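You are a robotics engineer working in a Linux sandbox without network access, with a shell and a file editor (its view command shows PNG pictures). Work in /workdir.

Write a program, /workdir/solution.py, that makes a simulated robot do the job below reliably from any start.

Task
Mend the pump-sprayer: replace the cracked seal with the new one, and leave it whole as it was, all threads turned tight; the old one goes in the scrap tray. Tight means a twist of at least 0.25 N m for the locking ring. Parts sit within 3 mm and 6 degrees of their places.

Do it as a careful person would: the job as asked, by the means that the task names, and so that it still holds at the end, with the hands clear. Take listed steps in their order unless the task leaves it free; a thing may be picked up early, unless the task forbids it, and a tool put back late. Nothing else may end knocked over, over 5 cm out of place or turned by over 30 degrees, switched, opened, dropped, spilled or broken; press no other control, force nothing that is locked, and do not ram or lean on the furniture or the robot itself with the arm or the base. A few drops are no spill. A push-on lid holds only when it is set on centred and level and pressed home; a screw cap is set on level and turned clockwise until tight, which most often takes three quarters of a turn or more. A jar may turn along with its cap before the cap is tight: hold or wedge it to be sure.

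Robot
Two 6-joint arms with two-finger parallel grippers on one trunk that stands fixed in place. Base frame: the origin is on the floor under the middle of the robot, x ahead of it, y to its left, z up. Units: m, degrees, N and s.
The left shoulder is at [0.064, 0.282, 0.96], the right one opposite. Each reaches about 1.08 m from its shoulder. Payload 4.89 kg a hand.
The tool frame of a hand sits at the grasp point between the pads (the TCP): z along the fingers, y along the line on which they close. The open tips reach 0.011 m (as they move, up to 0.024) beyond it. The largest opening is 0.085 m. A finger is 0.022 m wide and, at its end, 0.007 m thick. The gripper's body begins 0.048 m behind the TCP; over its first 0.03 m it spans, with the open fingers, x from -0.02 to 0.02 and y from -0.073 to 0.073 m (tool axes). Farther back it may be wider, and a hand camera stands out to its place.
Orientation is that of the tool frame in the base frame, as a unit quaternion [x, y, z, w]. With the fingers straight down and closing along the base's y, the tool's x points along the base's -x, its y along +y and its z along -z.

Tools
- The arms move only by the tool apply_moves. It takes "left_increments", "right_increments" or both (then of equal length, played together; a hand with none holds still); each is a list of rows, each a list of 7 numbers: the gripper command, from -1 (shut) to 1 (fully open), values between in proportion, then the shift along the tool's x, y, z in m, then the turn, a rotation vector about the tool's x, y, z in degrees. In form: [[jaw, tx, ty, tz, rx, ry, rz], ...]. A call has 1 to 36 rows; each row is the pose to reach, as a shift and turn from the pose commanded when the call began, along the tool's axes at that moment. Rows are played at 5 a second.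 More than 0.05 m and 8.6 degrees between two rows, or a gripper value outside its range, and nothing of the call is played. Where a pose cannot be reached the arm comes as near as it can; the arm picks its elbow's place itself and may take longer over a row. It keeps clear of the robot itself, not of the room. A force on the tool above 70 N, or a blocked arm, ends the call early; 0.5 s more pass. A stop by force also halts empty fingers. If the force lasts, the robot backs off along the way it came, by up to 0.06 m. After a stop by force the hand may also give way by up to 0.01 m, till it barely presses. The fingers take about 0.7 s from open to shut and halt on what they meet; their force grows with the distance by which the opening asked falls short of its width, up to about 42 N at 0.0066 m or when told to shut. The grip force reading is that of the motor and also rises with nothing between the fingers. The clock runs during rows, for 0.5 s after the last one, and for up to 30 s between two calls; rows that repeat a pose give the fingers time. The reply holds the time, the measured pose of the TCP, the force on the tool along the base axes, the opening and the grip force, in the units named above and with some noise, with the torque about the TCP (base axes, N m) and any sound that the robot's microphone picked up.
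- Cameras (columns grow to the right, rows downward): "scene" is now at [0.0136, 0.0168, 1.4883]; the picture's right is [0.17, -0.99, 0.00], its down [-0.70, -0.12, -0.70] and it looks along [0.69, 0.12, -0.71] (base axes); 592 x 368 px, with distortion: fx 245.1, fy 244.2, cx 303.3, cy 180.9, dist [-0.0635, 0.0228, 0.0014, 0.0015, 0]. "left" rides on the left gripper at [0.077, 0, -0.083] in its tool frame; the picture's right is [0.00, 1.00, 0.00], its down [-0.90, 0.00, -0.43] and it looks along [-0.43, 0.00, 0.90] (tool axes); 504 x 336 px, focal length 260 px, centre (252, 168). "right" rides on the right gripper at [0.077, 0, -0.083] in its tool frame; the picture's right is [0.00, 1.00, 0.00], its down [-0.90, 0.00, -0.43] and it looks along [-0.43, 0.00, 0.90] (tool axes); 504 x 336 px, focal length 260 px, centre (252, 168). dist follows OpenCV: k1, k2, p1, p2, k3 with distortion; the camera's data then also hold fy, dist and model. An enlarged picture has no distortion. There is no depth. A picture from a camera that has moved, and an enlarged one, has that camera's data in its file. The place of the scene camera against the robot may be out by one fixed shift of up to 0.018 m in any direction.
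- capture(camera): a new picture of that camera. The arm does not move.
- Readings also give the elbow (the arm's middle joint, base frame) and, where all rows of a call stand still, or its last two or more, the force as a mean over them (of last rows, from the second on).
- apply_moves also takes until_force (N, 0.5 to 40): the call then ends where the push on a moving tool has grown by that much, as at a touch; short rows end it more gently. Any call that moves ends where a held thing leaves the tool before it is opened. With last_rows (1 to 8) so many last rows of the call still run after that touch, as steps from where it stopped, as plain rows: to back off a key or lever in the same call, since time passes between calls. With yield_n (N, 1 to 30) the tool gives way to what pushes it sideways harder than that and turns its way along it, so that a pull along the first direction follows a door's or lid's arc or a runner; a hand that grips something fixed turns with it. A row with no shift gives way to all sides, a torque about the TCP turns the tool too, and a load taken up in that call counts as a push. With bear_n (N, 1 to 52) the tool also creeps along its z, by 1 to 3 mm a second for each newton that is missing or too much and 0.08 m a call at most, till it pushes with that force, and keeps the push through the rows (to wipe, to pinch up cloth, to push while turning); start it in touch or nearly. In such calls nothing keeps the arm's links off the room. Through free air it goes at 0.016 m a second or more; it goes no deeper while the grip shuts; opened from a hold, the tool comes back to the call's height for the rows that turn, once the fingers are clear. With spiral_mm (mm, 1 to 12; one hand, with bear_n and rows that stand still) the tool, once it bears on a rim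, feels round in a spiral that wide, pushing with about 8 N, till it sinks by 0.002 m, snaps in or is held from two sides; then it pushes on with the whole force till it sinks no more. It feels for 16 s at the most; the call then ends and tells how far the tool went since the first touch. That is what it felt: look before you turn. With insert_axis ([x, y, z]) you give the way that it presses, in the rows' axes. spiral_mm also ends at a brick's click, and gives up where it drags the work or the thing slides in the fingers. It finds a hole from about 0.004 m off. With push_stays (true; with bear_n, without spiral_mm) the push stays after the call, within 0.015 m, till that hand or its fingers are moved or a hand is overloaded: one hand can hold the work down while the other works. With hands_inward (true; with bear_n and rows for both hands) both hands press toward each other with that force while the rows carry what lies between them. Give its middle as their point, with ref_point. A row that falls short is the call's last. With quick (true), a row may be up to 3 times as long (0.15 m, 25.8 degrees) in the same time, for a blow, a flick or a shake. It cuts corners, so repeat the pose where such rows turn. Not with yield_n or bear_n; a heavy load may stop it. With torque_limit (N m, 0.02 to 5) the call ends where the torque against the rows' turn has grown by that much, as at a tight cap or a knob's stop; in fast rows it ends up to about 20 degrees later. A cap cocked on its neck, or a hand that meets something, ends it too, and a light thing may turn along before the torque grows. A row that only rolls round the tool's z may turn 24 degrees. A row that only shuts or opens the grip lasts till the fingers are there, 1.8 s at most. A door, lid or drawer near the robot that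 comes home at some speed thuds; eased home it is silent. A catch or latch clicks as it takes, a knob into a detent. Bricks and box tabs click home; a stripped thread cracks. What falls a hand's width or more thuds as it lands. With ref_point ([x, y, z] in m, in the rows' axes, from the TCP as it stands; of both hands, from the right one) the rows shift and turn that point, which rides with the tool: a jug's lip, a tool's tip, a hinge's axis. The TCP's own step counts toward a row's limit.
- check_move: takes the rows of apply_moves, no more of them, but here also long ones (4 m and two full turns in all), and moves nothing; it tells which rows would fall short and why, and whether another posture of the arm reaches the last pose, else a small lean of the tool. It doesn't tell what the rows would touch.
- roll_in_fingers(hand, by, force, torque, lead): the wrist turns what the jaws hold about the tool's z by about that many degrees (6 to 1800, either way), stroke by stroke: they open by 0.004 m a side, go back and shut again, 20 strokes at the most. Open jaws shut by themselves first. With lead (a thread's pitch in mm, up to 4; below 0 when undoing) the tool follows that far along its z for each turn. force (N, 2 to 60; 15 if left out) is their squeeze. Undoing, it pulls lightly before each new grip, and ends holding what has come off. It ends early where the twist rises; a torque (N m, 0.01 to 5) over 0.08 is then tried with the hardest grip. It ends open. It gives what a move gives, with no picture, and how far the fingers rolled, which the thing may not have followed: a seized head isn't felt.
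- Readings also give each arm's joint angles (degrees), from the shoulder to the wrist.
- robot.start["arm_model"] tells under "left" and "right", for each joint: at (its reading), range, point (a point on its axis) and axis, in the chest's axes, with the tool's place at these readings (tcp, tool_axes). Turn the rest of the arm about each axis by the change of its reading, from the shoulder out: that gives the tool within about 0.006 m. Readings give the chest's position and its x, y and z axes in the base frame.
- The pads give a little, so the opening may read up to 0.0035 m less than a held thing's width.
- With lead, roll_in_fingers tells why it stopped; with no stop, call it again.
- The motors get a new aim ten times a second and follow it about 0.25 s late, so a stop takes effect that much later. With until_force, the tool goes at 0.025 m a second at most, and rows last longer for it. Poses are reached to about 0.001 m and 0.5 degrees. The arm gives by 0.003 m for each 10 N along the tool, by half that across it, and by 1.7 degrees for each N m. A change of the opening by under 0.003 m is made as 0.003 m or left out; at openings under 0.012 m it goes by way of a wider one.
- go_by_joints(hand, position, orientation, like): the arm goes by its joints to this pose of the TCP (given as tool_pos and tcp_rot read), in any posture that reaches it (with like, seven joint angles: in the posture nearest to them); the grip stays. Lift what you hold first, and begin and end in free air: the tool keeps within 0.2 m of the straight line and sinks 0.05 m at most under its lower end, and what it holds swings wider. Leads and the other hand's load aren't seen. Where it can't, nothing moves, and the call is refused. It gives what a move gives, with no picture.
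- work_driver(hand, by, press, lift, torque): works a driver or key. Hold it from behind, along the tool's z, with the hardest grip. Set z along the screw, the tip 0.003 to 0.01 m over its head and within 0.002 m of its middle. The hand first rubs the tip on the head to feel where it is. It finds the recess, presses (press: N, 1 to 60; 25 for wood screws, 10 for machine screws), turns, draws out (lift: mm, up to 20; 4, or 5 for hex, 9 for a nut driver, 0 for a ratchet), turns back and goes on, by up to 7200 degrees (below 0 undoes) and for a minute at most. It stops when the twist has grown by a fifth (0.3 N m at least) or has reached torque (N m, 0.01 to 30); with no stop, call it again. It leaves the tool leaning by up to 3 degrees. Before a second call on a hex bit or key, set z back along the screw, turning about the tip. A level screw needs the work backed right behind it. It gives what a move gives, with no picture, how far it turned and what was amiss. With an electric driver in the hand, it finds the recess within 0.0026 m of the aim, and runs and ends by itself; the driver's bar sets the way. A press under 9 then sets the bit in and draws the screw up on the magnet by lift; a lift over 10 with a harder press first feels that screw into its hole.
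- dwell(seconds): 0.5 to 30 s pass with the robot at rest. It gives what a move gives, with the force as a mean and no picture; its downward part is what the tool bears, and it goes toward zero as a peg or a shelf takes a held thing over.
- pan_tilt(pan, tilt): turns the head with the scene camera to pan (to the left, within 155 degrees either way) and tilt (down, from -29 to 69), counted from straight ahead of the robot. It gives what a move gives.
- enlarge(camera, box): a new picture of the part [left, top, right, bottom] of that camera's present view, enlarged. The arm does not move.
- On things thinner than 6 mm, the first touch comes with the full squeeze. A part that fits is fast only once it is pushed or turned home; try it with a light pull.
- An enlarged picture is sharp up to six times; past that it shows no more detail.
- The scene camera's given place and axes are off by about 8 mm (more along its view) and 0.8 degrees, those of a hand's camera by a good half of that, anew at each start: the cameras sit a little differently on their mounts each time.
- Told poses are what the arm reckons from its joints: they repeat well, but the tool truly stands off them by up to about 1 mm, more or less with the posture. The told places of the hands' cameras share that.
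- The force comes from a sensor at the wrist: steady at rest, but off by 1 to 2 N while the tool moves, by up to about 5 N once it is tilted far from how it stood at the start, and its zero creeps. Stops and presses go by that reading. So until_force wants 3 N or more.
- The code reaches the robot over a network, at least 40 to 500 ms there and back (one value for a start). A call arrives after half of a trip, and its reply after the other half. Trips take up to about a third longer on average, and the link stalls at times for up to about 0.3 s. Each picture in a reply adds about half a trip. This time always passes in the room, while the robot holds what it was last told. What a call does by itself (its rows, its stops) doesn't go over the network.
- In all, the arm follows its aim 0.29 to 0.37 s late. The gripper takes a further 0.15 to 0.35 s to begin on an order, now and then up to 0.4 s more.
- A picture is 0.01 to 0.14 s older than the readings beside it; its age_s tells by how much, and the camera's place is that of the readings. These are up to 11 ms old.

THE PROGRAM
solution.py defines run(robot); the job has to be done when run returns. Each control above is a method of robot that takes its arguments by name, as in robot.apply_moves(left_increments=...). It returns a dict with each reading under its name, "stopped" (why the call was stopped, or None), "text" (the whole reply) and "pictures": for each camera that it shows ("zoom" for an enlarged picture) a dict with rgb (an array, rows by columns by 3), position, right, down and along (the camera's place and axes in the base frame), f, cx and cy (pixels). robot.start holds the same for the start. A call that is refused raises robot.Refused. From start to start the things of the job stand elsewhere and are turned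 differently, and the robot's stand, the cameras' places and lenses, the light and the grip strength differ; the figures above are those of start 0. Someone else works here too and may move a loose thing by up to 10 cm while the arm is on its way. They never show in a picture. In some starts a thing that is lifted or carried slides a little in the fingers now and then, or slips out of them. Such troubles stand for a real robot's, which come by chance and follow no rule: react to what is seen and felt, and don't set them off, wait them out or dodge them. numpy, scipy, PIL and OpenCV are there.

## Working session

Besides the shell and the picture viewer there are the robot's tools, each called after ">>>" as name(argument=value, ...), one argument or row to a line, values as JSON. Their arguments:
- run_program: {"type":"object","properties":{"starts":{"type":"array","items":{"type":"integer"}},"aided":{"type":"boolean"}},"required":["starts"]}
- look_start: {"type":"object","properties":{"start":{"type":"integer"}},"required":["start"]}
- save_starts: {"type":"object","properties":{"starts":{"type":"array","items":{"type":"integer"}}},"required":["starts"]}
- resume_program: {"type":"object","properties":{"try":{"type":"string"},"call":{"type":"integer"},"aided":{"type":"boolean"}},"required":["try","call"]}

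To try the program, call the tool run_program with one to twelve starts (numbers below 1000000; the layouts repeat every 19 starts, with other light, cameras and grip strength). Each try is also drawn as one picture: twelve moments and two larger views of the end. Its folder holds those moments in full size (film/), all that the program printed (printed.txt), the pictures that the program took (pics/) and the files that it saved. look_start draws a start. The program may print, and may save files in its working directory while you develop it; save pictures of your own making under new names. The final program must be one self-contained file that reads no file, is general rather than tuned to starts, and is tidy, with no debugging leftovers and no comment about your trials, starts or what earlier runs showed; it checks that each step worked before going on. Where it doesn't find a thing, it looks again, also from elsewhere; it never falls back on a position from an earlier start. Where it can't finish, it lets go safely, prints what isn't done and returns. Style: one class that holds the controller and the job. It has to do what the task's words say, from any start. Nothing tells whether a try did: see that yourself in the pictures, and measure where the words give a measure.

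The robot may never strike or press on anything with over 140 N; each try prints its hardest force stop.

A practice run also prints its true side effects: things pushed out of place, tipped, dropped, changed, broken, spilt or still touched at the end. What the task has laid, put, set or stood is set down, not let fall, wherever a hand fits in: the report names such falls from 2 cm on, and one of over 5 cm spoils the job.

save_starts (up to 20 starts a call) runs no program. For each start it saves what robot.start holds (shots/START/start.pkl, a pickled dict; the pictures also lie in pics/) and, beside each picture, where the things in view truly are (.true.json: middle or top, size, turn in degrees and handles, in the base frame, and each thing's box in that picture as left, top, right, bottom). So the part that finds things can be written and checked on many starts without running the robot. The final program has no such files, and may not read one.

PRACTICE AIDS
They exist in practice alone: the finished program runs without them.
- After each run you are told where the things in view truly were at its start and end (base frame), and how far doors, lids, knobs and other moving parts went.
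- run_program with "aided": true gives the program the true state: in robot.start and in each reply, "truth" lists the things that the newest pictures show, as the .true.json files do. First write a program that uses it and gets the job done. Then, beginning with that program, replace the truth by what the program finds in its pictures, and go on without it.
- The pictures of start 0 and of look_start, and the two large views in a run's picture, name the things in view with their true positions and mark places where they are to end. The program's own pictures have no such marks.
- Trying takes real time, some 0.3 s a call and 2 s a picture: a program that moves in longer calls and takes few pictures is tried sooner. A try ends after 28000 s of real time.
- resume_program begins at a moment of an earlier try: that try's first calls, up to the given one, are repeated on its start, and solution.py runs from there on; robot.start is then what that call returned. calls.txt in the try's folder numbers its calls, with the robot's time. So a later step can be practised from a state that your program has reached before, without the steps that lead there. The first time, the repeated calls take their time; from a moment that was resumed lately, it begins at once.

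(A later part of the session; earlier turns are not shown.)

```bash
cd /workdir; ls; wc -l src/*.py; cat src/a_head.py
```

```text
dev.py
e1.py
e10.py
e2.py
e3.py
e4.py
e5.py
e6.py
e7.py
e8.py
e9.py
ed.py
final.py
lg.sh
lib.py
mk.sh
mkres.py
mock.py
pics
rect.py
runs
rv.py
sheet.py
shots
solution.py
src
start0
sv.py
t_cal.py
t_cal2.py
t_carve.py
t_col.py
t_crop.py
t_dbg.py
t_dim.py
t_fit.py
t_map.py
tmp
truths.py
vt.py
  160 src/a_head.py
   85 src/b_model.py
  175 src/c_vision.py
  214 src/d_survey.py
  180 src/e_motion.py
  613 src/f_job.py
 1427 total
"""Mend a pump-sprayer: swap its cracked seal for the new one and put it together again.

The right hand moves the sprayer to where both arms can work and steadies it by its handle, the
left hand takes it apart and puts it together. Every thing is found by its colour in the hand
cameras and measured by fitting its edges just before it is touched.

A frame is a 4 x 4 matrix. A hand's pose is (x, y, z, azimuth, tilt, roll): the fingers point down
with the camera's side toward the azimuth, then lean about the closing line and across it.
"""
import itertools

import cv2
import numpy as np
from scipy import ndimage
from scipy.optimize import least_squares
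from scipy.spatial import cKDTree
from scipy.spatial.transform import Rotation

UP = np.array([0.0, 0.0, 1.0])
HANDS = ('left', 'right')
POSE_UNITS = np.array([1000, 1000, 1000, 1, 1, 1])   # turns a pose into mm and degrees

# Least and greatest hue, saturation and value, after white balance.
COLOURS = {
    'yellow': ((40, 0.5, 0.12), (70, 1, 9)),
    'green': ((105, 0.35, 0.06), (165, 1, 9)),
    'blue': ((200, 0.48, 0.08), (240, 1, 9)),
    'red': ((-12, 0.45, 0.10), (13, 1, 9)),
    'orange': ((12, 0.65, 0.25), (34, 1, 9)),
    'tan': ((21, 0.31, 0.13), (39, 0.9, 9)),
    'white': ((-60, 0, 0.22), (300, 0.26, 9)),
    'grey': ((-60, 0, 0.07), (300, 0.2, 0.9)),
}

# Half sections of the turned parts: colour and (radius, height) corners in mm, anticlockwise.
SEAL = [(14.5, 0), (16.5, 0), (17.5, 2), (17.5, 6), (22.5, 6), (22.5, 14), (14.5, 14)]
SECTIONS = {
    'tank': [('white', [(0, 0), (52, 0), (55, 4), (55, 101), (53, 109), (48, 117), (38, 126),
                        (23.5, 132), (23.5, 150), (18, 150), (18, 130), (0, 130)])],
    'old seal': [('tan', SEAL)],
    'new seal': [('blue', SEAL)],
    'barrel': [('grey', [(0, 0), (11, 0), (13.4, 8), (13.4, 84), (21.5, 84), (21.5, 88), (13.4, 88),
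                         (13.4, 104), (10, 104), (10, 30), (0, 30)])],
    'ring': [('green', [(24.5, 0), (28.5, 0), (28.5, 26), (27.7, 30), (14.5, 30), (14.5, 26),
                        (24.5, 26)])],
    'plunger': [('yellow', [(0, 0), (6.5, 0), (9.6, 5), (9.6, 10), (0, 10)]),
                ('white', [(0, 10), (5, 10), (5, 54), (0, 54)]),
                ('yellow', [(0, 54), (6.5, 54), (9.6, 59), (9.6, 68), (13.3, 68), (13.3, 72), (11, 80),
                            (17, 81), (21, 84), (21, 94), (17.5, 98), (0, 98)])],
}
# The tank's handle, nozzle and trigger: colour, radius and the (x, height) of both ends in mm.
TUBES = [('green', 9, (104, 32), (104, 92)), ('green', 9, (60, 104), (94, 104)),
         ('green', 9, (60, 20), (94, 20)), ('green', 6, (-58, 109), (-86, 118)),
         ('yellow', 7, (-92, 120), (-106, 125)), ('orange', 5, (69, 117), (84, 117))]
BOXES = {'block': ('tan', (0.110, 0.048, 0.050)), 'tray': ('red', (0.100, 0.085, 0.025))}
# The block's holes: place along its length and radius.
HOLES = {'plunger': (-0.028, 0.01125), 'barrel': (0.028, 0.015)}
# Height of each part's lower end over the tank's foot when the sprayer is whole.
SEATS = {'old seal': 0.144, 'new seal': 0.144, 'barrel': 0.074, 'ring': 0.136, 'plunger': 0.110}
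# Where a part is gripped: height on it, how far beyond the TCP that lies, the opening to come
# with, the opening to squeeze with, and its width there.
GRIPS = {
    'plunger': (0.089, 0.007, 0.062, 0.0, 0.042),
    'ring': (0.015, 0.009, 0.076, 0.0, 0.056),
    'barrel': (0.096, 0.018, 0.046, 0.0, 0.027),
    'old seal': (0.011, 0.019, 0.062, 0.028, 0.030),
    'new seal': (0.011, 0.019, 0.062, 0.028, 0.030),
    'tank': (0.155, 0.016, 0.078, 0.0, 0.056),
}
HANDLE_GRIP = (0.104, 0.0, 0.078, 0.0, 55.0, 0.0)   # hand pose in the tank's frame
# How far off a thing may be when it is measured closely: three shifts in m, three turns in degrees.
CLOSE_UP = {'tank': (0.003, 0.003, 0.001, 0, 0, 0), 'block': (0.003, 0.003, 0.001, 0, 0, 2),
            'tray': (0.003, 0.003, 0.001, 0, 0, 2)}
PITCH = 0.004         # of the ring's thread, m a turn
THREAD = 0.008        # its length, m
TIGHT = 0.45          # twist that the ring is tightened to, N m
CARRY = 0.022         # how high the sprayer is carried, m

ARM_BASES = {'left': np.array([0.06, 0.42, 0.96]), 'right': np.array([0.06, -0.42, 0.96])}
REACH = 0.80          # from an arm's base to its first wrist joint, m
CELL = 0.0025         # of the map of the counter, m
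EDGE_STEP = 0.2       # in the search across an edge, mm


def heading(azimuth):
    """Level unit vector toward an azimuth in degrees."""
    return np.array([np.cos(np.radians(azimuth)), np.sin(np.radians(azimuth)), 0.0])


def bearing(vector):
    """Azimuth of a vector in degrees."""
    return np.degrees(np.arctan2(vector[..., 1], vector[..., 0]))


def wrap(angle):
    return (angle + 180) % 360 - 180


def frame(position, turn=(0, 0, 0)):
    """Frames from positions and rotation vectors in degrees."""
    position = np.asarray(position, float)
    result = np.zeros(position.shape[:-1] + (4, 4))
    result[..., :3, :3] = Rotation.from_rotvec(turn, degrees=True).as_matrix()
    result[..., :3, 3] = position
    result[..., 3, 3] = 1
    return result


def tool_frame(pose):
    """Frames of the tool at hand poses."""
    pose = np.asarray(pose, float)
    result = frame(pose[..., :3])
    turns = Rotation.from_euler('ZYX', pose[..., 3:].reshape(-1, 3) + (0, 0, 180), degrees=True)
    result[..., :3, :3] = turns.as_matrix().reshape(pose.shape[:-1] + (3, 3))
    return result


def levelled(where):
    """A frame set upright, if it leans by no more than a measurement may be out."""
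    return frame(where[:3, 3], UP * bearing(where[:3, 0])) if where[2, 2] > np.cos(np.radians(2.5)) else where


def apply(frames, points):
    """Carry points out of one frame, or out of each of several."""
    return points @ np.swapaxes(frames[..., :3, :3], -1, -2) + frames[..., None, :3, 3]


def circle(radius, height, count):
    angle = (np.arange(count) + 0.5) * 2 * np.pi / count
    return np.column_stack([radius * np.cos(angle), radius * np.sin(angle), np.full(count, height)])


def line(start, end, spacing):
    count = int(np.linalg.norm(np.subtract(end, start)) / spacing) + 2
    return np.linspace(start, end, count)


class SprayerMender:
    """Drives the robot, keeps a model of what is on the counter, and does the job."""

    def __init__(self, robot):
        self.robot = robot
        self.readings = robot.start
        self.openings = {hand: self.read(hand, 'gripper_width') for hand in HANDS}
        self.mounts = {hand: np.eye(4) for hand in HANDS}     # true camera in the told camera's frame
        pictures = robot.start['pictures'].items()
        self.gains = {camera: self.white_balance(picture) for camera, picture in pictures}
        self.lenses = {camera: {'f': picture['f'], 'centre': (picture['cx'], picture['cy']),
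                                'size': np.array(picture['rgb'].shape[1::-1])} for camera, picture in pictures}
        self.brackets = {}                                    # told camera in the tool's frame
        self.shapes = {name: self.turned_shape(name) for name in SECTIONS}
        self.shapes.update({name: self.box_shape(name) for name in BOXES})
        self.places = {}                                      # thing: (what it rides on, frame on that)
        self.steadying = False
        self.counter = 0.0                                    # height of the counter
        x, y = np.meshgrid(np.arange(0.1, 1.2, CELL), np.arange(-0.7, 0.7, CELL), indexing='ij')
        self.cells = np.dstack([x, y, np.zeros_like(x)])
        self.room = np.zeros_like(x)                          # distance of each cell from the counter's end
        self.fixtures = np.zeros((0, 3))                      # points on whatever stands beyond it
```

```bash
cd /workdir; cat src/e_motion.py
```

```text
    # ------------------------------------------------------------------ the arms

    def read(self, hand, name):
        return np.array(self.readings[f'{hand}_{name}'], float)

    def pose(self, hand):
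        """A hand's measured pose."""
        tool = frame(self.read(hand, 'tool_pos'))
        tool[:3, :3] = Rotation.from_quat(self.read(hand, 'tcp_rot')).as_matrix()
        return self.as_pose(hand, tool)

    def held(self, hand):
        """The things that a hand carries."""
        return self.group(hand)[1:]

    def gripping(self, hand):
        """Whether the fingers bear on something."""
        return self.read(hand, 'gripper_width') > 0.012 and self.read(hand, 'finger_force') > 0.7

    @staticmethod
    def fingertip(opening):
        """How far the fingertips reach beyond the TCP."""
        return np.interp(opening, (0, 0.03, 0.04, 0.057, 0.07, 0.085), (0.024, 0.023, 0.0218, 0.0197, 0.0165, 0.011))

    @staticmethod
    def wrist(hand, tools):
        """For tool frames: the three wrist joints, the azimuth at the middle of the last joint's
        range, and that joint's angle."""
        base, offset = ARM_BASES[hand], -0.134 if hand == 'left' else 0.134
        fingers = tools[..., :3, 2]
        third = tools[..., :3, 3] - 0.242 * fingers
        spread = np.maximum(np.linalg.norm((third - base)[..., :2], axis=-1), 0.15)
        plane = np.radians(bearing(third - base)) - np.arcsin(offset / spread)
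        normal = np.stack([-np.sin(plane), np.cos(plane), np.zeros_like(plane)], -1)
        link = np.cross(fingers, normal)
        link /= np.linalg.norm(link, axis=-1, keepdims=True)
        second = third - 0.0997 * link
        twist = np.degrees(np.arctan2((tools[..., :3, 1] * link).sum(-1), -(tools[..., :3, 0] * link).sum(-1)))
        return np.stack([second - offset * normal, second, third], -2), np.degrees(plane) + 180, twist

    def as_pose(self, hand, tools):
        """Hand poses of tool frames, with the azimuth in the range that the wrist can turn through."""
        azimuth, tilt, roll = np.moveaxis(Rotation.from_matrix(tools[..., :3, :3]).as_euler('ZYX', degrees=True), -1, 0)
        middle = self.wrist(hand, tools)[1]
        return np.concatenate([tools[..., :3, 3], np.stack([middle + wrap(azimuth - middle), tilt, wrap(roll - 180)], -1)], -1)

    def reachable(self, hand, poses, spare=0.0):
        joints, middle, twist = self.wrist(hand, tool_frame(poses))
        reach = np.linalg.norm(joints[..., 0, :] - ARM_BASES[hand], axis=-1)
        return ((reach < REACH - spare) & (reach > 0.28) & (joints[..., 2, 0] > 0.2)
                & (np.abs(poses[..., 3] - middle) < 165) & (np.abs(twist) < 165))

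    def balls(self, hand, poses, opening):
        """Centres and radii of balls that fill a hand and its wrist at these poses."""
        tip, half = self.fingertip(opening), opening / 2
        finger = [(x, half + 0.005, tip - back, 0.006) for x in (-0.006, 0.006) for back in (0.006, 0.017)]
        finger += [(0, half + 0.009, tip - 0.031, 0.012), (0, half + 0.015, tip - 0.047, 0.016),
                   (0, 0.6 * half + 0.029, -0.055, 0.019), (0, 0.04, -0.085, 0.025)]
        body = [(0, 0, -0.09, 0.042), (0, 0, -0.13, 0.042), (0, 0, -0.17, 0.045), (0, 0, -0.21, 0.05),
                (0.085, 0, -0.093, 0.034), (0.055, 0, -0.125, 0.028)]
        balls = np.vstack([finger, np.multiply(finger, (1, -1, 1, 1)), body])
        tools = tool_frame(poses)
        centres = np.concatenate([apply(tools, balls[:, :3]), self.wrist(hand, tools)[0]], -2)
        return centres, np.r_[balls[:, 3], 0.06, 0.06, 0.06]

    def gauge(self, hand, opening, ignore=(), load=True):
        """A function that tells, for poses of a hand, how far each of its balls stays from the counter,
        the things and the other hand. With `load`, what the hand carries counts as part of it."""
        things = [name for name in self.places if name not in self.held(hand) and name not in ignore]
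        cloud = cKDTree(np.vstack([self.skin(things)[0], self.fixtures, -UP]))
        other = HANDS[1 - HANDS.index(hand)]
        other_centres, other_radii = self.balls(other, self.pose(other), self.read(other, 'gripper_width'))
        cargo = apply(np.linalg.inv(self.where(hand)), self.skin(self.held(hand) if load else [])[0])
        cargo = cargo[::len(cargo) // 150 + 1]

        def gaps(poses):
            centres, radii = self.balls(hand, poses, opening)
            centres = np.concatenate([centres, apply(tool_frame(poses), cargo)], -2)
            apart = np.linalg.norm(centres[..., None, :] - other_centres, axis=-1) - other_radii - 0.015
            nearest = np.minimum(cloud.query(centres, distance_upper_bound=0.12)[0], apart.min(-1))
            return np.minimum(nearest, centres[..., 2] - self.counter) - np.r_[radii, np.zeros(len(cargo))]
        return gaps

    @staticmethod
    def legs(corners, step, turn):
        """Poses along straight legs, at most `step` m and `turn` degrees apart; one list for each leg."""
        counts = [max(np.linalg.norm((b - a)[:3]) / step, np.linalg.norm((b - a)[3:]) / turn)
                  for a, b in zip(corners, corners[1:])]
        return [np.linspace(a, b, int(count) + 2)[1:] for a, b, count in zip(corners, corners[1:], counts)]

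    def send(self, hand, shifts, **limits):
        """Play frames, given from the hand's present one, as rows; return why it stopped, if it did."""
        turns = Rotation.from_matrix(shifts[:, :3, :3]).as_rotvec(degrees=True)
        jaw = np.full(len(shifts), np.clip(self.openings[hand] / 0.0425 - 1, -1, 1))
        rows = np.column_stack([jaw, shifts[:, :3, 3], turns]).tolist()
        self.readings = self.robot.apply_moves(**{f'{hand}_increments': rows}, **limits)
        return self.readings['stopped']

    def move(self, hand, *corners, step=0.04, **limits):
        """Go straight from corner to corner, pausing at each. Returns whether a limit stopped the hand;
        any other stop, or falling short, is an error."""
        start = self.pose(hand)
        poses = np.vstack([start] + [np.vstack([leg, leg[-1:], leg[-1:]])
                                     for leg in self.legs([start, *corners], step, 7.5)])
        while len(poses) > 1:
            tools = tool_frame(poses[:37])
            stopped = self.send(hand, np.linalg.inv(tools[0]) @ tools[1:], **limits)
            if not stopped:
                poses = poses[36:]
            elif limits and 'asked' in stopped:
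                return True
            elif 'left the tool' in stopped and self.held(hand) and self.gripping(hand):
                reached = np.abs((poses[:37] - self.pose(hand)) * POSE_UNITS).sum(1).argmin()
                poses = np.vstack([self.pose(hand), poses[reached:]])
            else:
                raise RuntimeError(f'the {hand} hand was stopped: {stopped}')
        if np.linalg.norm((self.pose(hand) - corners[-1])[:3]) > 0.006:
            raise RuntimeError(f'the {hand} hand fell short of its aim')
        return False

    def grip(self, hand, opening):
        """Move the fingers; return the opening that they come to."""
        self.openings[hand] = opening
        self.send(hand, frame(np.zeros((4, 3))))
        return self.read(hand, 'gripper_width')

    def route(self, hand, goal):
        """Corners of a clear way to a pose, over the things where it can be; None if there is none."""
        start = self.pose(hand)
        gaps = self.gauge(hand, max(self.openings[hand], self.read(hand, 'gripper_width')))
        needed = np.minimum(0.012, gaps(np.array([start, goal])).min(0) - 0.002)
        low = max(start[2], goal[2])
        heights = [max(low, self.counter + 0.25), low, low + 0.05, low + 0.1]
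        ways = [[]] if np.linalg.norm((goal - start)[:2]) < 0.03 else []
        ways += [[np.r_[end[:2], height, end[3:]] for end in (start, goal)] for height in heights]
        random = np.random.default_rng(0)
        for size in np.linspace(0.03, 0.2, 150):
            middle = (start + goal) / 2 + random.normal(size=6) * (size, size, 0, 40, 0, 0)
            middle[2] = low + random.uniform(0, 0.12)
            ways.append([np.r_[start[:2], start[2] + random.uniform(0, 1) * (middle[2] - start[2]), start[3:]], middle,
                         np.r_[goal[:2], goal[2] + random.uniform(0, 1) * (middle[2] - goal[2]), goal[3:]]])
        for way in ways:
            poses = np.vstack(self.legs([start, *way, goal], 0.012, 7))
            if self.reachable(hand, poses[1:], -0.004).all() and (gaps(poses) >= needed).all():
                return way + [goal]
        return None

    def travel(self, hand, goal):
        """Take a hand to a pose by a clear way, feeling its way where it comes down among the things."""
        corners = self.route(hand, goal)
        if corners is None:
            raise RuntimeError(f'there is no clear way for the {hand} hand')
        way = [after for before, after in zip([self.pose(hand)] + corners, corners)
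               if np.abs((after - before) * POSE_UNITS).max() > 2][:-1]
        above = ([self.pose(hand)] + way)[-1]
        lowest = self.skin(self.held(hand))[0][:, 2].min(initial=self.pose(hand)[2] - 0.024)
        if above[2] < goal[2] + 0.01 or lowest + goal[2] - self.pose(hand)[2] > self.counter + 0.21:
            self.move(hand, *way, goal)
            return
        if way:
            self.move(hand, *way)
        if self.move(hand, goal, until_force=10):
            self.move(hand, above)
            raise RuntimeError(f'something is in the way of the {hand} hand')

    def park(self, hand):
        """Take a hand out of the way, high over its own side."""
        self.travel(hand, np.array([0.36, ARM_BASES[hand][1], 1.3, 180, 0, 0]))

    def choose(self, hand, tools, opening, retreat, ignore=(), penalty=0.0):
        """Of these tool frames, the pose with the most room, there and all along a retreat; None if
        the hand fits nowhere."""
        poses = self.as_pose(hand, tools)
        stages = poses[:, None] + np.linspace(0, 1, 5)[:, None] * np.r_[retreat, 0, 0, 0]
        gaps = self.gauge(hand, opening, ignore, load=False)(stages.reshape(-1, 6)).reshape(len(poses), -1)
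        fits = self.reachable(hand, stages.reshape(-1, 6), 0.003).reshape(len(poses), -1).all(1) & (gaps.min(1) > 0.001)
        cost = (1000 * (np.maximum(0.025 - gaps, 0) ** 2).sum(1) + penalty
                + np.abs(poses[:, 3] - self.pose(hand)[3]) / 400)
        return poses[np.argmin(np.where(fits, cost, np.inf))] if fits.any() else None
```

```bash
cd /workdir; sed -n 1,330p src/f_job.py
```

```text
    # ------------------------------------------------------------------ looking

    def spot_knob(self):
        """Rough place of the plunger's knob: a yellow patch over a green one in the scene camera."""
        for pan, tilt in ((None, None), (0, 50), (-35, 45), (35, 45), (0, 25)):
            if pan is not None:
                self.robot.pan_tilt(pan=pan, tilt=tilt)
            masks = self.colour_masks('scene', self.robot.capture(camera='scene')['pictures']['scene'])[1]
            patches = cv2.connectedComponentsWithStats(masks['yellow'].astype(np.uint8))[2][1:]
            sizes = [min(area, masks['green'][y + h:y + h + w, max(x - w // 2, 0):x + w + w // 2].sum())
                     for x, y, w, h, area in patches]
            if max(sizes, default=0) < 25:
                continue
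            x, y, w, h, _ = patches[np.argmax(sizes)]
            size = np.array(masks['yellow'].shape[::-1])
            corner = np.clip((x + w / 2, y + h / 2) - size / 12, 0, size * 5 / 6)
            zoom = self.robot.enlarge(camera='scene', box=[int(v) for v in (*corner, *corner + size / 6)])
            zoom = zoom['pictures']['zoom']
            labels = ndimage.label(self.colour_masks('scene', zoom)[1]['yellow'])[0]
            rows, columns = np.nonzero(labels == np.argmax(np.bincount(labels.ravel(), minlength=2)[1:]) + 1)
            if len(rows) < 200:
                continue
            rays = (zoom['along'] + np.outer(columns - zoom['cx'], zoom['right']) / zoom['f']
                    + np.outer(rows - zoom['cy'], zoom['down']) / zoom['f'])
            rays /= np.linalg.norm(rays, axis=1, keepdims=True)
            distance = GRIPS['plunger'][4] / np.ptp(rays @ heading(bearing(rays.mean(0)) + 90))
            if 0.3 < distance < 1.3:
                return zoom['position'] + rays.mean(0) * distance
        raise RuntimeError('the sprayer is nowhere to be seen')

    def tour(self, hand, target):
        """Take pictures of a place on the counter from one high viewpoint after another."""
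        if not self.held(hand):
            self.openings[hand] = 0.085
        toward = (target - ARM_BASES[hand]) * (1, 1, 0)
        distance, azimuth = min(np.linalg.norm(toward), 0.62), bearing(toward)
        for back, height, turn, tilt in ((0, 0.36, 0, 0), (0, 0.36, -75, 0), (0.08, 0.36, -30, -22),
                                         (0.2, 0.32, 0, 20), (0, 0.36, 75, 0), (0.08, 0.36, 110, -15)):
            place = ARM_BASES[hand] + heading(azimuth) * max(distance - back, 0.36)
            pose = np.r_[place[:2], self.counter + height, azimuth + 180 + turn, tilt, 0]
            if self.reachable(hand, pose) and self.route(hand, pose):
                self.travel(hand, pose)
                yield self.capture(hand)

    def survey(self):
        """Calibrate the hand cameras, map the counter and find the things on it."""
        for hand in HANDS:
            self.park(hand)
        knob = self.spot_knob()
        self.counter = knob[2] - 0.2
        views = {}
        for hand in reversed(HANDS):
            views[hand] = list(self.tour(hand, knob))
            if not self.calibrate(hand, views[hand], doubt=0.03):
                views[hand] += self.tour(hand, knob * (0.85, 0.85, 1))
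                if not self.calibrate(hand, views[hand], doubt=0.03):
                    raise RuntimeError(f'the {hand} camera cannot make out the counter')
            if hand == 'right':
                self.park(hand)
        everything = views['left'] + views['right']
        bare = self.bare_counter(everything)
        self.room = ndimage.distance_transform_edt(ndimage.binary_dilation(bare, iterations=30)) * CELL
        self.places['tank'] = (None, frame(knob))
        self.places.update({part: ('tank', frame(UP * SEATS[part])) for part in SEATS if part != 'new seal'})
        for name, within in (('tank', 0.1), ('block', 0.55), ('tray', 0.55), ('new seal', 0.55)):
            self.places.setdefault(name, (None, frame(knob - UP)))
            if not self.detect(name, everything, self.spots(CELL, knob, within)):
                self.find(name, knob, within)
        self.chart(bare)
        self.touch_counter()
        for hand in HANDS:
            self.calibrate(hand, views[hand], doubt=0)
        for name in ('tank', 'block', 'tray', 'new seal'):
            self.measure(name, everything)

    def touch_counter(self):
        """Feel for the counter's exact height with the left fingertips."""
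        tips = frame(UP * (self.fingertip(0) + 0.01), (180, 0, 0))
        pose = self.free_place('left', tips, 0.0, self.where('block')[:3, 3])[1]
        self.openings['left'] = 0.0
        self.travel('left', pose)
        if not self.move('left', pose - np.r_[UP * 0.018, 0, 0, 0], step=0.002, until_force=5):
            raise RuntimeError('the counter is not where the cameras put it')
        height = self.pose('left')[2] - self.fingertip(0)
        self.move('left', pose)
        if abs(height - self.counter) < 0.005:
            self.counter = height

    def root(self, name):
        """The thing at the bottom of the stack that a thing belongs to."""
        parent = self.places[name][0]
        return name if parent is None or parent in HANDS else self.root(parent)

    def top_points(self, name):
        """Points of the upper end of a thing and of what rides on it."""
        points = self.skin(self.group(name))[0]
        return points[points[:, 2] > points[:, 2].max() - 0.06]

    def look(self, hand, name):
        """Measure a thing closely from where the hand is; tell whether it is where it was thought to be."""
        root = self.root(name)
        view = self.enlarge(hand, np.vstack([self.top_points(name), self.skin([name])[0][::9]])
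                            if root != 'tank' else self.top_points(root))
        if root == name and name not in ('tank', *BOXES):
            return self.measure(name, [view], (0.003, 0.003, 0.002, 3, 3, 0))
        found = self.measure(root, [view], CLOSE_UP[root])
        if root == name:
            return found
        return self.measure(name, [view], (0.002, 0.002, 0.003, 2, 2, 0))

    def find(self, name, near=None, within=0.16):
        """Look for a thing that isn't where it was thought to be, from more and more sides."""
        near = self.where(name)[:3, 3] if near is None else near
        for hand in HANDS:
            if hand == 'right' and self.steadying:
                self.let_go()
            views = []
            for view in self.tour(hand, near):
                views.append(view)
                if len(views) < 2:
                    continue
                root = self.root(name)
                if root != name and self.detect(root, views, self.spots(CELL, self.where(root)[:3, 3], 0.16)):
                    if self.measure(name, views, (0.004, 0.004, 0.004, 4, 4, 0)):
                        return
                if self.detect(name, views, self.spots(CELL, near, within + 0.05 * (len(views) - 2))):
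                    return
            self.park(hand)
        raise RuntimeError(f'the {name} is nowhere to be seen')

    def review(self):
        """After a mishap, find out what the hands still hold and where the things now stand."""
        for hand in HANDS:
            if not self.gripping(hand):
                self.drop(hand)
        views = list(self.tour('left', self.where('tank')[:3, 3]))
        for name in [name for name, (parent, _) in self.places.items() if parent is None]:
            if not (self.measure(name, views, least=0.4) and (name != 'tank' or self.steadying or self.orient(views))
                    or self.detect(name, views, self.spots(CELL, self.where(name)[:3, 3], 0.25))):
                self.find(name)

    # ------------------------------------------------------------------ taking and setting down

    @staticmethod
    def spun(where, offset):
        """Frames at an offset from a frame, once for every 15 degrees of turn about that frame's axis."""
        return where @ frame(np.zeros((24, 3)), np.outer(np.arange(24) * 15, UP)) @ offset

    def free_place(self, hand, offset, opening, near):
        """The nearest spot on the counter with room around it, and a pose that puts the tool at an offset from it."""
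        others = cKDTree(self.skin([name for name in self.places if name not in self.held(hand)])[0][:, :2])
        spots = self.spots(0.055, every=6)
        gaps = others.query(spots[:, :2])[0]
        open_air = cKDTree(np.vstack([self.fixtures, -UP])[:, :2]).query(spots[:, :2])[0]
        cost = (np.linalg.norm((spots - near)[:, :2], axis=1) + 6 * np.maximum(0.085 - gaps, 0)
                + 6 * np.maximum(0.12 - open_air, 0))
        for index in np.argsort(cost):
            if gaps[index] > 0.05 and self.reachable(hand, np.r_[spots[index, :2], self.counter + 0.2, 180, 0, 0]):
                pose = self.choose(hand, self.spun(frame(spots[index]), offset), opening, UP * 0.15)
                if pose is not None:
                    return frame(spots[index]), pose
        raise RuntimeError('there is no free place on the counter')

    def headroom(self, name, point):
        """How far a thing, with what rides on it, stands up over a point."""
        points = self.skin([other for other in self.group(name)])[0] - point
        return points[np.hypot(*points[:, :2].T) < 0.03, 2].max(initial=0)

    def grasps(self, name, tilts):
        """Tool frames for gripping a part, and how far each leans."""
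        height, depth = GRIPS[name][:2]
        offsets = [tool_frame((0, 0, height, 0, tilt, 0)) @ frame(-UP * depth) for tilt in tilts]
        return np.vstack([self.spun(levelled(self.where(name)), offset) for offset in offsets]), np.repeat(np.abs(tilts), 24)

    def grasp_pose(self, hand, name, rate=None):
        """The best pose for gripping a part and the rise to hover over it, or None. `rate` adds a cost
        for each of an array of tool frames."""
        tools, lean = self.grasps(name, (0, 10, -10, 18, -18))
        rise = max(0.045, self.headroom(name, tools[0, :3, 3]) + 0.033)
        pose = self.choose(hand, tools, GRIPS[name][2], UP * rise, [name] if name != 'tank' else ['ring'],
                           lean / 6 + (rate(tools) if rate else 0))
        return pose if pose is None else (pose, np.r_[UP * rise, 0, 0, 0])

    def grasp(self, hand, name, rate=None):
        """Hover over a part, measure it, come down round it and grip it."""
        opening, squeeze, width = GRIPS[name][2:]
        for _ in range(5):
            self.openings[hand] = opening
            plan = self.grasp_pose(hand, name, rate)
            if plan is None:
                raise RuntimeError(f'the {hand} hand cannot get at the {name}')
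            self.travel(hand, plan[0] + plan[1])
            if not self.look(hand, name):
                self.find(name)
                continue
            pose, rise = self.grasp_pose(hand, name, rate) or (np.zeros(6), 0)
            if np.abs(pose - plan[0])[:3].max() > 0.015 or np.abs(pose - plan[0])[3:].max() > 8:
                continue
            self.move(hand, pose + rise)
            centre = self.where(name)[:3, 3]
            if (not self.move(hand, pose, step=0.005, until_force=7) and self.look(hand, name)
                    and np.linalg.norm(self.where(name)[:3, 3] - centre) < 0.005):
                if abs(self.grip(hand, squeeze) - width) < 0.004:
                    self.attach(name, hand)
                    return
                self.grip(hand, opening)
            self.move(hand, self.pose(hand) + rise)
        raise RuntimeError(f'the {name} could not be gripped')

    def release(self, hand, name, site):
        """Open the fingers and rise clear of a part that now rests on a site."""
        self.attach(name, site)
        self.grip(hand, GRIPS[name][2])
        pose = self.pose(hand)
        self.move(hand, pose + np.r_[UP * max(0.045, self.headroom(name, pose[:3]) + 0.033), 0, 0, 0], step=0.02)

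    def take(self, name):
        """Lift a part clear of what it stands in; returns the hand that holds it."""
        site = self.places[name][0]
        if site == 'tank':
            self.steady()
        hand = 'left'
        if self.grasp_pose(hand, name) is None and site != 'tank':
            self.let_go()
            self.park(hand)
            hand = 'right'
        if (name, site) == ('ring', 'tank'):
            self.unscrew()
        else:
            self.grasp(hand, name)
        pose = self.pose(hand)
        rise = max(0.03, (self.headroom(site, self.where(name)[:3, 3]) if site else 0) + 0.012)
        if self.move(hand, pose + np.r_[UP * rise, 0, 0, 0], step=0.004, until_force=10):
            self.move(hand, pose, step=0.004, until_force=6)
            self.release(hand, name, site)
            raise RuntimeError(f'the {name} sticks')
        self.check_load(hand, name)
        if (name, site) == ('barrel', 'tank') and not self.seal_stays(hand):
            self.set_down(hand, name, site)
            raise RuntimeError('the seal clings to the barrel')
        return hand

    def seal_stays(self, hand):
        """Look past the barrel, just lifted out, and tell whether the seal has stayed on the neck."""
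        pose = self.pose(hand)
        self.move(hand, pose - np.r_[heading(pose[3]) * 0.025, 0, 0, 0], step=0.01)
        return all(self.look(hand, seal) for seal in ('old seal', 'new seal') if self.places[seal][0] == 'tank')

    def drop(self, hand, site=None):
        """Note that a hand no longer holds its load."""
        for name in [name for name, (parent, _) in self.places.items() if parent == hand]:
            self.attach(name, site)

    def seat(self, name, site):
        """Frame of a part that sits in its place on a site."""
        foot = levelled(self.where(site)).copy()
        foot[2, 3] = self.counter
        offset = {'tank': UP * SEATS[name], 'tray': UP * 0.004}.get(site)
        return foot @ frame((HOLES[name][0], 0, 0.005) if site == 'block' else offset)

    def placing(self, hand, name, site):
        """Where a held part is to rest, the hand's pose for that, and the rise to hover over it."""
        opening, in_hand = GRIPS[name][2], np.linalg.inv(self.places[name][1])
        if site is None:
            return *self.free_place(hand, in_hand, opening, self.where('tank')[:3, 3]), np.r_[UP * 0.03, 0, 0, 0]
        seat = self.seat(name, site)
        rise = UP * max(0.03, self.headroom(site, seat[:3, 3]) + 0.012)
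        pose = self.choose(hand, self.spun(seat, in_hand), opening, rise, ['tank'] if name == 'new seal' else [])
        if pose is None:
            raise RuntimeError(f'the {hand} hand has no room to set the {name} down')
        return seat, pose, np.r_[rise, 0, 0, 0]

    def check_load(self, hand, name):
        """Make sure that a part is still in the hand, and measure how it lies there."""
        if not self.gripping(hand):
            self.drop(hand)
            raise RuntimeError(f'the {name} is no longer in the hand')
        self.measure_held(name, self.enlarge(hand, self.skin([name])[0]))

    def lower(self, hand, name, pose, height):
        """Lower a part till it touches. Where it catches above its height, feel round for the way in."""
        for _ in range(4):
            self.move(hand, np.r_[self.pose(hand)[:2], pose[2] - 0.006, pose[3:]], step=0.004, until_force=6)
            caught = self.where(name)[2, 3]
            if caught < height:
                return True
            self.send(hand, frame(np.zeros((3, 3))), bear_n=5, spiral_mm=3,
                      insert_axis=(-self.where(hand)[2, :3]).tolist())
            if self.where(name)[2, 3] > caught - 0.0015:
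                break
            self.move(hand, self.pose(hand) + np.r_[UP * 0.002, 0, 0, 0])
        return False

    def set_down(self, hand, name, site):
        """Carry a part over its place, measure both, and lower it till it rests there."""
        slack = 0.003 + THREAD if (name, site) == ('ring', 'tank') else 0.0035
        for _ in range(5):
            seat, planned, rise = self.placing(hand, name, site)
            peek = planned + rise - np.r_[heading(planned[3]) * 0.025, 0, 0, 0]
            self.travel(hand, peek if site and self.route(hand, peek) else planned + rise)
            if site:
                mouth = apply(seat, circle(0.03, rise[2] - 0.018, 8))
                view = self.enlarge(hand, mouth if site == 'tank' else np.vstack([mouth, self.skin([site])[0]]))
                if not self.measure(site, [view], CLOSE_UP[site]):
                    self.find(site)
                    continue
            self.check_load(hand, name)
            seat, pose, rise = self.placing(hand, name, site)
            if np.abs(pose - planned)[:3].max() > 0.012 or np.abs(pose - planned)[3:].max() > 8:
                continue
            self.move(hand, pose + rise)
            if self.lower(hand, name, pose, seat[2, 3] + slack):
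                self.release(hand, name, site)
                return
            self.move(hand, pose + rise, step=0.01)
        raise RuntimeError(f'the {name} does not go into its place')

    def misfit(self, name, site):
        """How far a part is from its place on a site: sideways and upward in m, and its lean in degrees."""
        offset = np.linalg.inv(self.seat(name, site)) @ self.where(name)
        return np.hypot(*offset[:2, 3]), offset[2, 3], np.degrees(np.arccos(min(offset[2, 2], 1)))

    def sits(self, hand, name, site):
        """Look at a part that has been set down and tell whether it sits as it should."""
        if not self.look(hand, name):
            return False
        if site is None:
            return True
        aside, above, lean = self.misfit(name, site)
        if site == 'tank':
```

```bash
cd /workdir; sed -n 330,700p src/f_job.py
```

```text
        if site == 'tank':
            return aside < 0.003 and abs(above) < 0.003 and lean < 5
        return aside < 0.03 and above < 0.012

    def transfer(self, name, site):
        """Bring a part to its place on a site, or with no site to a free spot, and check it there."""
        for attempt in range(6):
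            try:
                if attempt:
                    self.review()
                hand = self.places[name][0]
                hand = hand if hand in HANDS else self.take(name)
                if name == 'old seal':
                    self.let_go()
                self.set_down(hand, name, site)
                if (name, site) == ('new seal', 'tank'):
                    self.press_seal(hand)
                if (name, site) == ('ring', 'tank'):
                    self.screw_on()
                if self.sits(hand, name, site):
                    if hand == 'right':
                        self.park(hand)
                    return
                trouble = f'the {name} does not sit right'
            except RuntimeError as error:
                trouble = str(error)
            print(f'Trying again: {trouble}.')
        raise RuntimeError(trouble)

    def press_seal(self, hand):
        """Push the new seal home with the fingertips on its rim."""
        self.look(hand, 'new seal')
        self.grip(hand, 0.03)
        pose = np.r_[self.seat('new seal', 'tank')[:3, 3] + UP * (0.014 + self.fingertip(0.03)), self.pose(hand)[3], 0, 0]
        self.move(hand, pose + np.r_[UP * 0.012, 0, 0, 0])
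        self.move(hand, pose - np.r_[UP * 0.012, 0, 0, 0], step=0.002, until_force=15)
        self.move(hand, pose + np.r_[UP * 0.04, 0, 0, 0], step=0.02)
        self.grip(hand, GRIPS['new seal'][2])

    # ------------------------------------------------------------------ the tank and its ring

    def handle_poses(self):
        """The right hand's pose on the tank's handle, and the one from which it goes there."""
        tool = self.where('tank') @ tool_frame(HANDLE_GRIP)
        return self.as_pose('right', np.array([tool, tool @ frame(-UP * 0.07)]))

    def steady(self):
        """Hold the tank by its handle with the right hand."""
        for _ in range(4):
            if self.steadying:
                return
            self.openings['right'] = 0.06
            before = self.handle_poses()[1]
            self.travel('right', before)
            if not self.measure('tank', [self.capture('right')], (0.0015, 0.0015, 0.001, 0, 0, 1), least=0.33):
                self.find('tank')
                continue
            grip, ready = self.handle_poses()
            if np.linalg.norm((ready - before)[:3]) > 0.02:
                continue
            self.move('right', ready)
            if not self.move('right', grip, step=0.005, until_force=7):
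                self.steadying = 0.012 < self.grip('right', 0.0) < 0.024
            if not self.steadying:
                self.grip('right', 0.06)
                self.move('right', ready, step=0.02)
        if not self.steadying:
            raise RuntimeError("the tank's handle could not be gripped")

    def let_go(self):
        """Take the right hand off the tank's handle and out of the way."""
        if self.steadying:
            self.steadying = False
            self.grip('right', 0.06)
            self.move('right', self.as_pose('right', self.where('right') @ frame(-UP * 0.07)), step=0.02)
            self.park('right')

    def screw(self, degrees, step, **limits):
        """Roll the left hand along the ring's thread, anticlockwise from above for positive degrees.
        Returns whether the twist stopped it."""
        calls = int(abs(degrees) / step / 33) + 1
        angles = np.linspace(0, -degrees / calls, int(abs(degrees) / calls / step) + 2)[1:]
        angles = np.r_[angles, angles[-1], angles[-1]]
        for _ in range(calls):
            stopped = self.send('left', frame(np.outer(angles / 360 * PITCH, UP), np.outer(angles, UP)), **limits)
            if stopped and 'asked' not in stopped:
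                raise RuntimeError(f'the left hand was stopped: {stopped}')
            if stopped:
                return True
        return False

    def grasp_ring(self, twist):
        """Grip the ring on the tank upright, with the wrist wound up to about this angle."""
        def rate(tools):
            poses = self.as_pose('left', tools)
            wound = poses[:, 3] - self.wrist('left', tools)[1]
            upright = -tools[:, :3, 2] @ self.where('ring')[:3, 2] > 0.997
            return np.where(upright, np.abs(wound - twist), np.inf)
        self.grasp('left', 'ring', rate)

    def unscrew(self):
        """Turn the ring to the end of its thread; it is left in the left hand."""
        for stroke in range(3):
            if stroke:
                self.release('left', 'ring', 'tank')
            self.grasp_ring(-135)
            if self.screw(THREAD / PITCH * 120 + 38, 6, torque_limit=2):
                self.release('left', 'ring', 'tank')
                raise RuntimeError('the ring does not turn')

    def screw_on(self):
        """Turn the ring down its thread, stroke by stroke, till the twist shows that it is tight."""
        self.steady()
        for _ in range(6):
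            self.grasp_ring(135)
            end, zero, twist = self.pose('left')[3] - 260, self.read('left', 'ft_torque')[2], 0
            while twist < TIGHT and self.pose('left')[3] > end + 3:
                if self.screw(end - self.pose('left')[3], 3, torque_limit=0.15):
                    for step in range(20):
                        self.screw(-1.5, 2)
                        twist = self.read('left', 'ft_torque')[2] - zero
                        if twist >= TIGHT or (step > 6 and twist < 0.1):
                            break
            self.release('left', 'ring', 'tank')
            if twist >= TIGHT:
                self.let_go()
                return
        raise RuntimeError('the ring does not tighten')

    def suits(self, where):
        """Whether both hands can do their work on the tank when it stands at this frame."""
        before, self.places['tank'] = self.places['tank'], (None, where)
        holds = self.handle_poses()
        top = self.as_pose('left', where @ tool_frame((0, 0, 0.16, 0, 0, 0)))
        sweep = np.array([np.r_[top[:3], azimuth, 0, 0] for azimuth in
                          self.wrist('left', tool_frame(top))[1] + np.linspace(-150, 150, 13)])
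        fine = (self.reachable('right', holds, 0.02).all()
                and self.reachable('left', sweep + np.r_[UP * 0.135, 0, 0, 0], 0.012).all())
        if fine:
            centres, radii = self.balls('right', holds, 0.06)
            aside = cKDTree(self.skin(['block'])[0][:, :2]).query(centres[..., :2])[0] - radii
            others = cKDTree(np.vstack([self.skin(['tray', 'new seal'])[0], self.fixtures]))
            swept, sizes = self.balls('left', sweep, 0.076)
            fine = (aside.min() > 0.09 and (others.query(centres)[0] - radii).min() > 0.015
                    and (others.query(swept)[0] - sizes).min() > 0.015)
        self.places['tank'] = before
        return fine

    def stands(self, near, yaw, within, gap):
        """Frames where the tank would stand on the counter, `gap` clear of the other things, sorted by
        how little they differ from a place and a yaw."""
        spots = np.vstack([near, self.spots(0.07, near, within, every=6)])
        trials = np.array([(*spot, turn) for spot in spots for turn in range(-165, 181, 15)])
        cost = np.linalg.norm(trials[:, :3] - near, axis=1) + np.abs(trials[:, 3]) / 1200
        frames = frame(trials[:, :3], np.outer(trials[:, 3] + yaw, UP))
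        others = cKDTree(self.skin([name for name in self.places if name not in self.group('tank')])[0][:, :2])
        gaps = others.query(apply(frames, np.array([(0, 0, 0), (0.105, 0, 0), (-0.105, 0, 0)]))[..., :2])[0]
        clear = (gaps - (0.055, 0.012, 0.012)).min(1) > gap
        return frames[clear][np.argsort(cost[clear])]

    def carry_cost(self, hand, goal):
        """A function that rates grips on the tank by how well they serve to carry it to a frame."""
        def rate(tools):
            start = self.as_pose(hand, tools)
            end = self.as_pose(hand, goal @ np.linalg.inv(self.where('tank')) @ tools)
            ends = np.stack([end, end + np.r_[UP * 0.07, 0, 0, 0]])
            gaps = self.gauge(hand, GRIPS['tank'][2], self.group('tank'), load=False)(end)
            fine = self.reachable(hand, ends, 0.004).all(0) & (gaps.min(1) > 0.01) & (np.abs(end - start)[:, 3] < 181)
            return np.where(fine, 0, np.inf)
        return rate

    def carrier(self, goal):
        """The hand that can carry the tank straight to a frame, if there is one."""
        start = self.where('tank')
        body = apply(np.linalg.inv(start), self.skin(['tank'])[0][::7])
        shares = np.linspace(0, 1, 20)[:, None]
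        way = frame(start[:3, 3] + shares * (goal - start)[:3, 3] + UP * CARRY,
                    (bearing(start[:3, 0]) + shares * wrap(bearing(goal[:3, 0]) - bearing(start[:3, 0]))) * UP)
        others = np.vstack([self.skin([name for name in BOXES])[0], self.fixtures])
        if cKDTree(others).query(apply(way, body), distance_upper_bound=0.01)[0].min() < 0.01:
            return None
        return next((hand for hand in reversed(HANDS)
                     if self.grasp_pose(hand, 'tank', self.carry_cost(hand, goal))), None)

    def shift_tank(self, goals):
        """Carry the tank by its ring, just over the counter, to the first of these frames that a hand
        can bring it to."""
        hand, goal = next(((hand, goal) for goal in goals if (hand := self.carrier(goal))), (None, None))
        if hand is None:
            raise RuntimeError('there is no place to carry the sprayer to')
        self.park(HANDS[1 - HANDS.index(hand)])
        self.grasp(hand, 'tank', self.carry_cost(hand, goal))
        end, lift = self.as_pose(hand, goal @ np.linalg.inv(self.places['tank'][1])), np.r_[UP * CARRY, 0, 0, 0]
        try:
            self.move(hand, self.pose(hand) + lift, step=0.005)
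            self.move(hand, end + lift, step=0.015)
        finally:
            self.move(hand, self.pose(hand) - lift * 1.3, step=0.003, until_force=6)
            self.release(hand, 'tank', None)
        if not self.measure('tank', [self.capture(hand)]):
            self.find('tank')

    def bring_tank(self, content, goals):
        """Move the tank, to the frames that `goals` yields, till `content` is with where it stands."""
        for _ in range(4):
            if content():
                return
            try:
                self.shift_tank(goals())
            except RuntimeError as trouble:
                print(f'Trying again: {trouble}.')
                self.find('tank')
        if not content():
            raise RuntimeError('the sprayer could not be moved')

    def make_room(self):
        """Have the tank stand where both hands can work on it and the other things are free."""
        def stands(within, gap):
            where = self.where('tank')
            return self.stands(np.r_[where[:2, 3], self.counter], bearing(where[:3, 0]), within, gap)

        def content():
            return any(abs(wrap(bearing(where[:3, 0]) - bearing(self.where('tank')[:3, 0]))) < 1
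                       and self.suits(where) for where in stands(0, 0.04)[:1])

        def roomy(where):
            return all(self.suits(where @ frame(shift, UP * turn)) for shift, turn in
                       (((0, 0, 0), 0), ((0.006, 0.006, 0), 4), ((-0.006, -0.006, 0), -4)))
        self.bring_tank(content, lambda: filter(roomy, stands(0.35, 0.055)))

    def put_back(self, home):
        """Stand the tank where it was found, or as near to that as there is room."""
        def content():
            offset = np.linalg.inv(home) @ self.where('tank')
            return np.hypot(*offset[:2, 3]) < 0.025 and abs(bearing(offset[:3, 0])) < 17
        self.bring_tank(content, lambda: self.stands(home[:3, 3], bearing(home[:3, 0]), 0.1, 0.004))

    # ------------------------------------------------------------------ the job

    def seal_at_tank(self):
        """Whether the new seal lies so close to the tank that the two may be caught in each other."""
        return np.linalg.norm((self.where('new seal') - self.where('tank'))[:2, 3]) < 0.082

    def mend(self):
        """Do the job; if that fails, let go safely and say what is left."""
        steps = [('plunger', 'block'), ('ring', None), ('barrel', 'block'), ('old seal', 'tray'),
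                 ('new seal', 'tank'), ('barrel', 'tank'), ('ring', 'tank'), ('plunger', 'tank')]
        try:
            self.survey()
            found = self.where('tank')
            home = frame((*found[:2, 3], self.counter), UP * bearing(found[:3, 0]))
            wedged = self.seal_at_tank()
            self.make_room()
            if wedged:
                self.review()
                if self.seal_at_tank():
                    self.attach('new seal', 'tank')
                    self.put_back(home)
                    raise RuntimeError("the new seal is stuck in the tank's wall, so the sprayer is left unopened")
            while steps:
                self.transfer(*steps[0])
                steps.pop(0)
            self.put_back(home)
            print('The sprayer has its new seal and is whole again; the old seal is in the tray.')
        except (RuntimeError, self.robot.Refused) as trouble:
            undone = [f'{name} to the {site or "counter"}' for name, site in steps] or ['sprayer back to its place']
            print(f'Stopped: {trouble}. Not done: {", ".join(undone)}.')
        self.withdraw()

    def withdraw(self):
        """Set down whatever is held and take both hands away."""
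        for hand in HANDS:
            try:
                for name in self.held(hand)[:1]:
                    self.set_down(hand, name, None)
                if hand == 'right':
                    self.let_go()
                self.park(hand)
            except (RuntimeError, self.robot.Refused) as trouble:
                print(f'The {hand} hand could not be taken away: {trouble}.')


def run(robot):
    SprayerMender(robot).mend()
```

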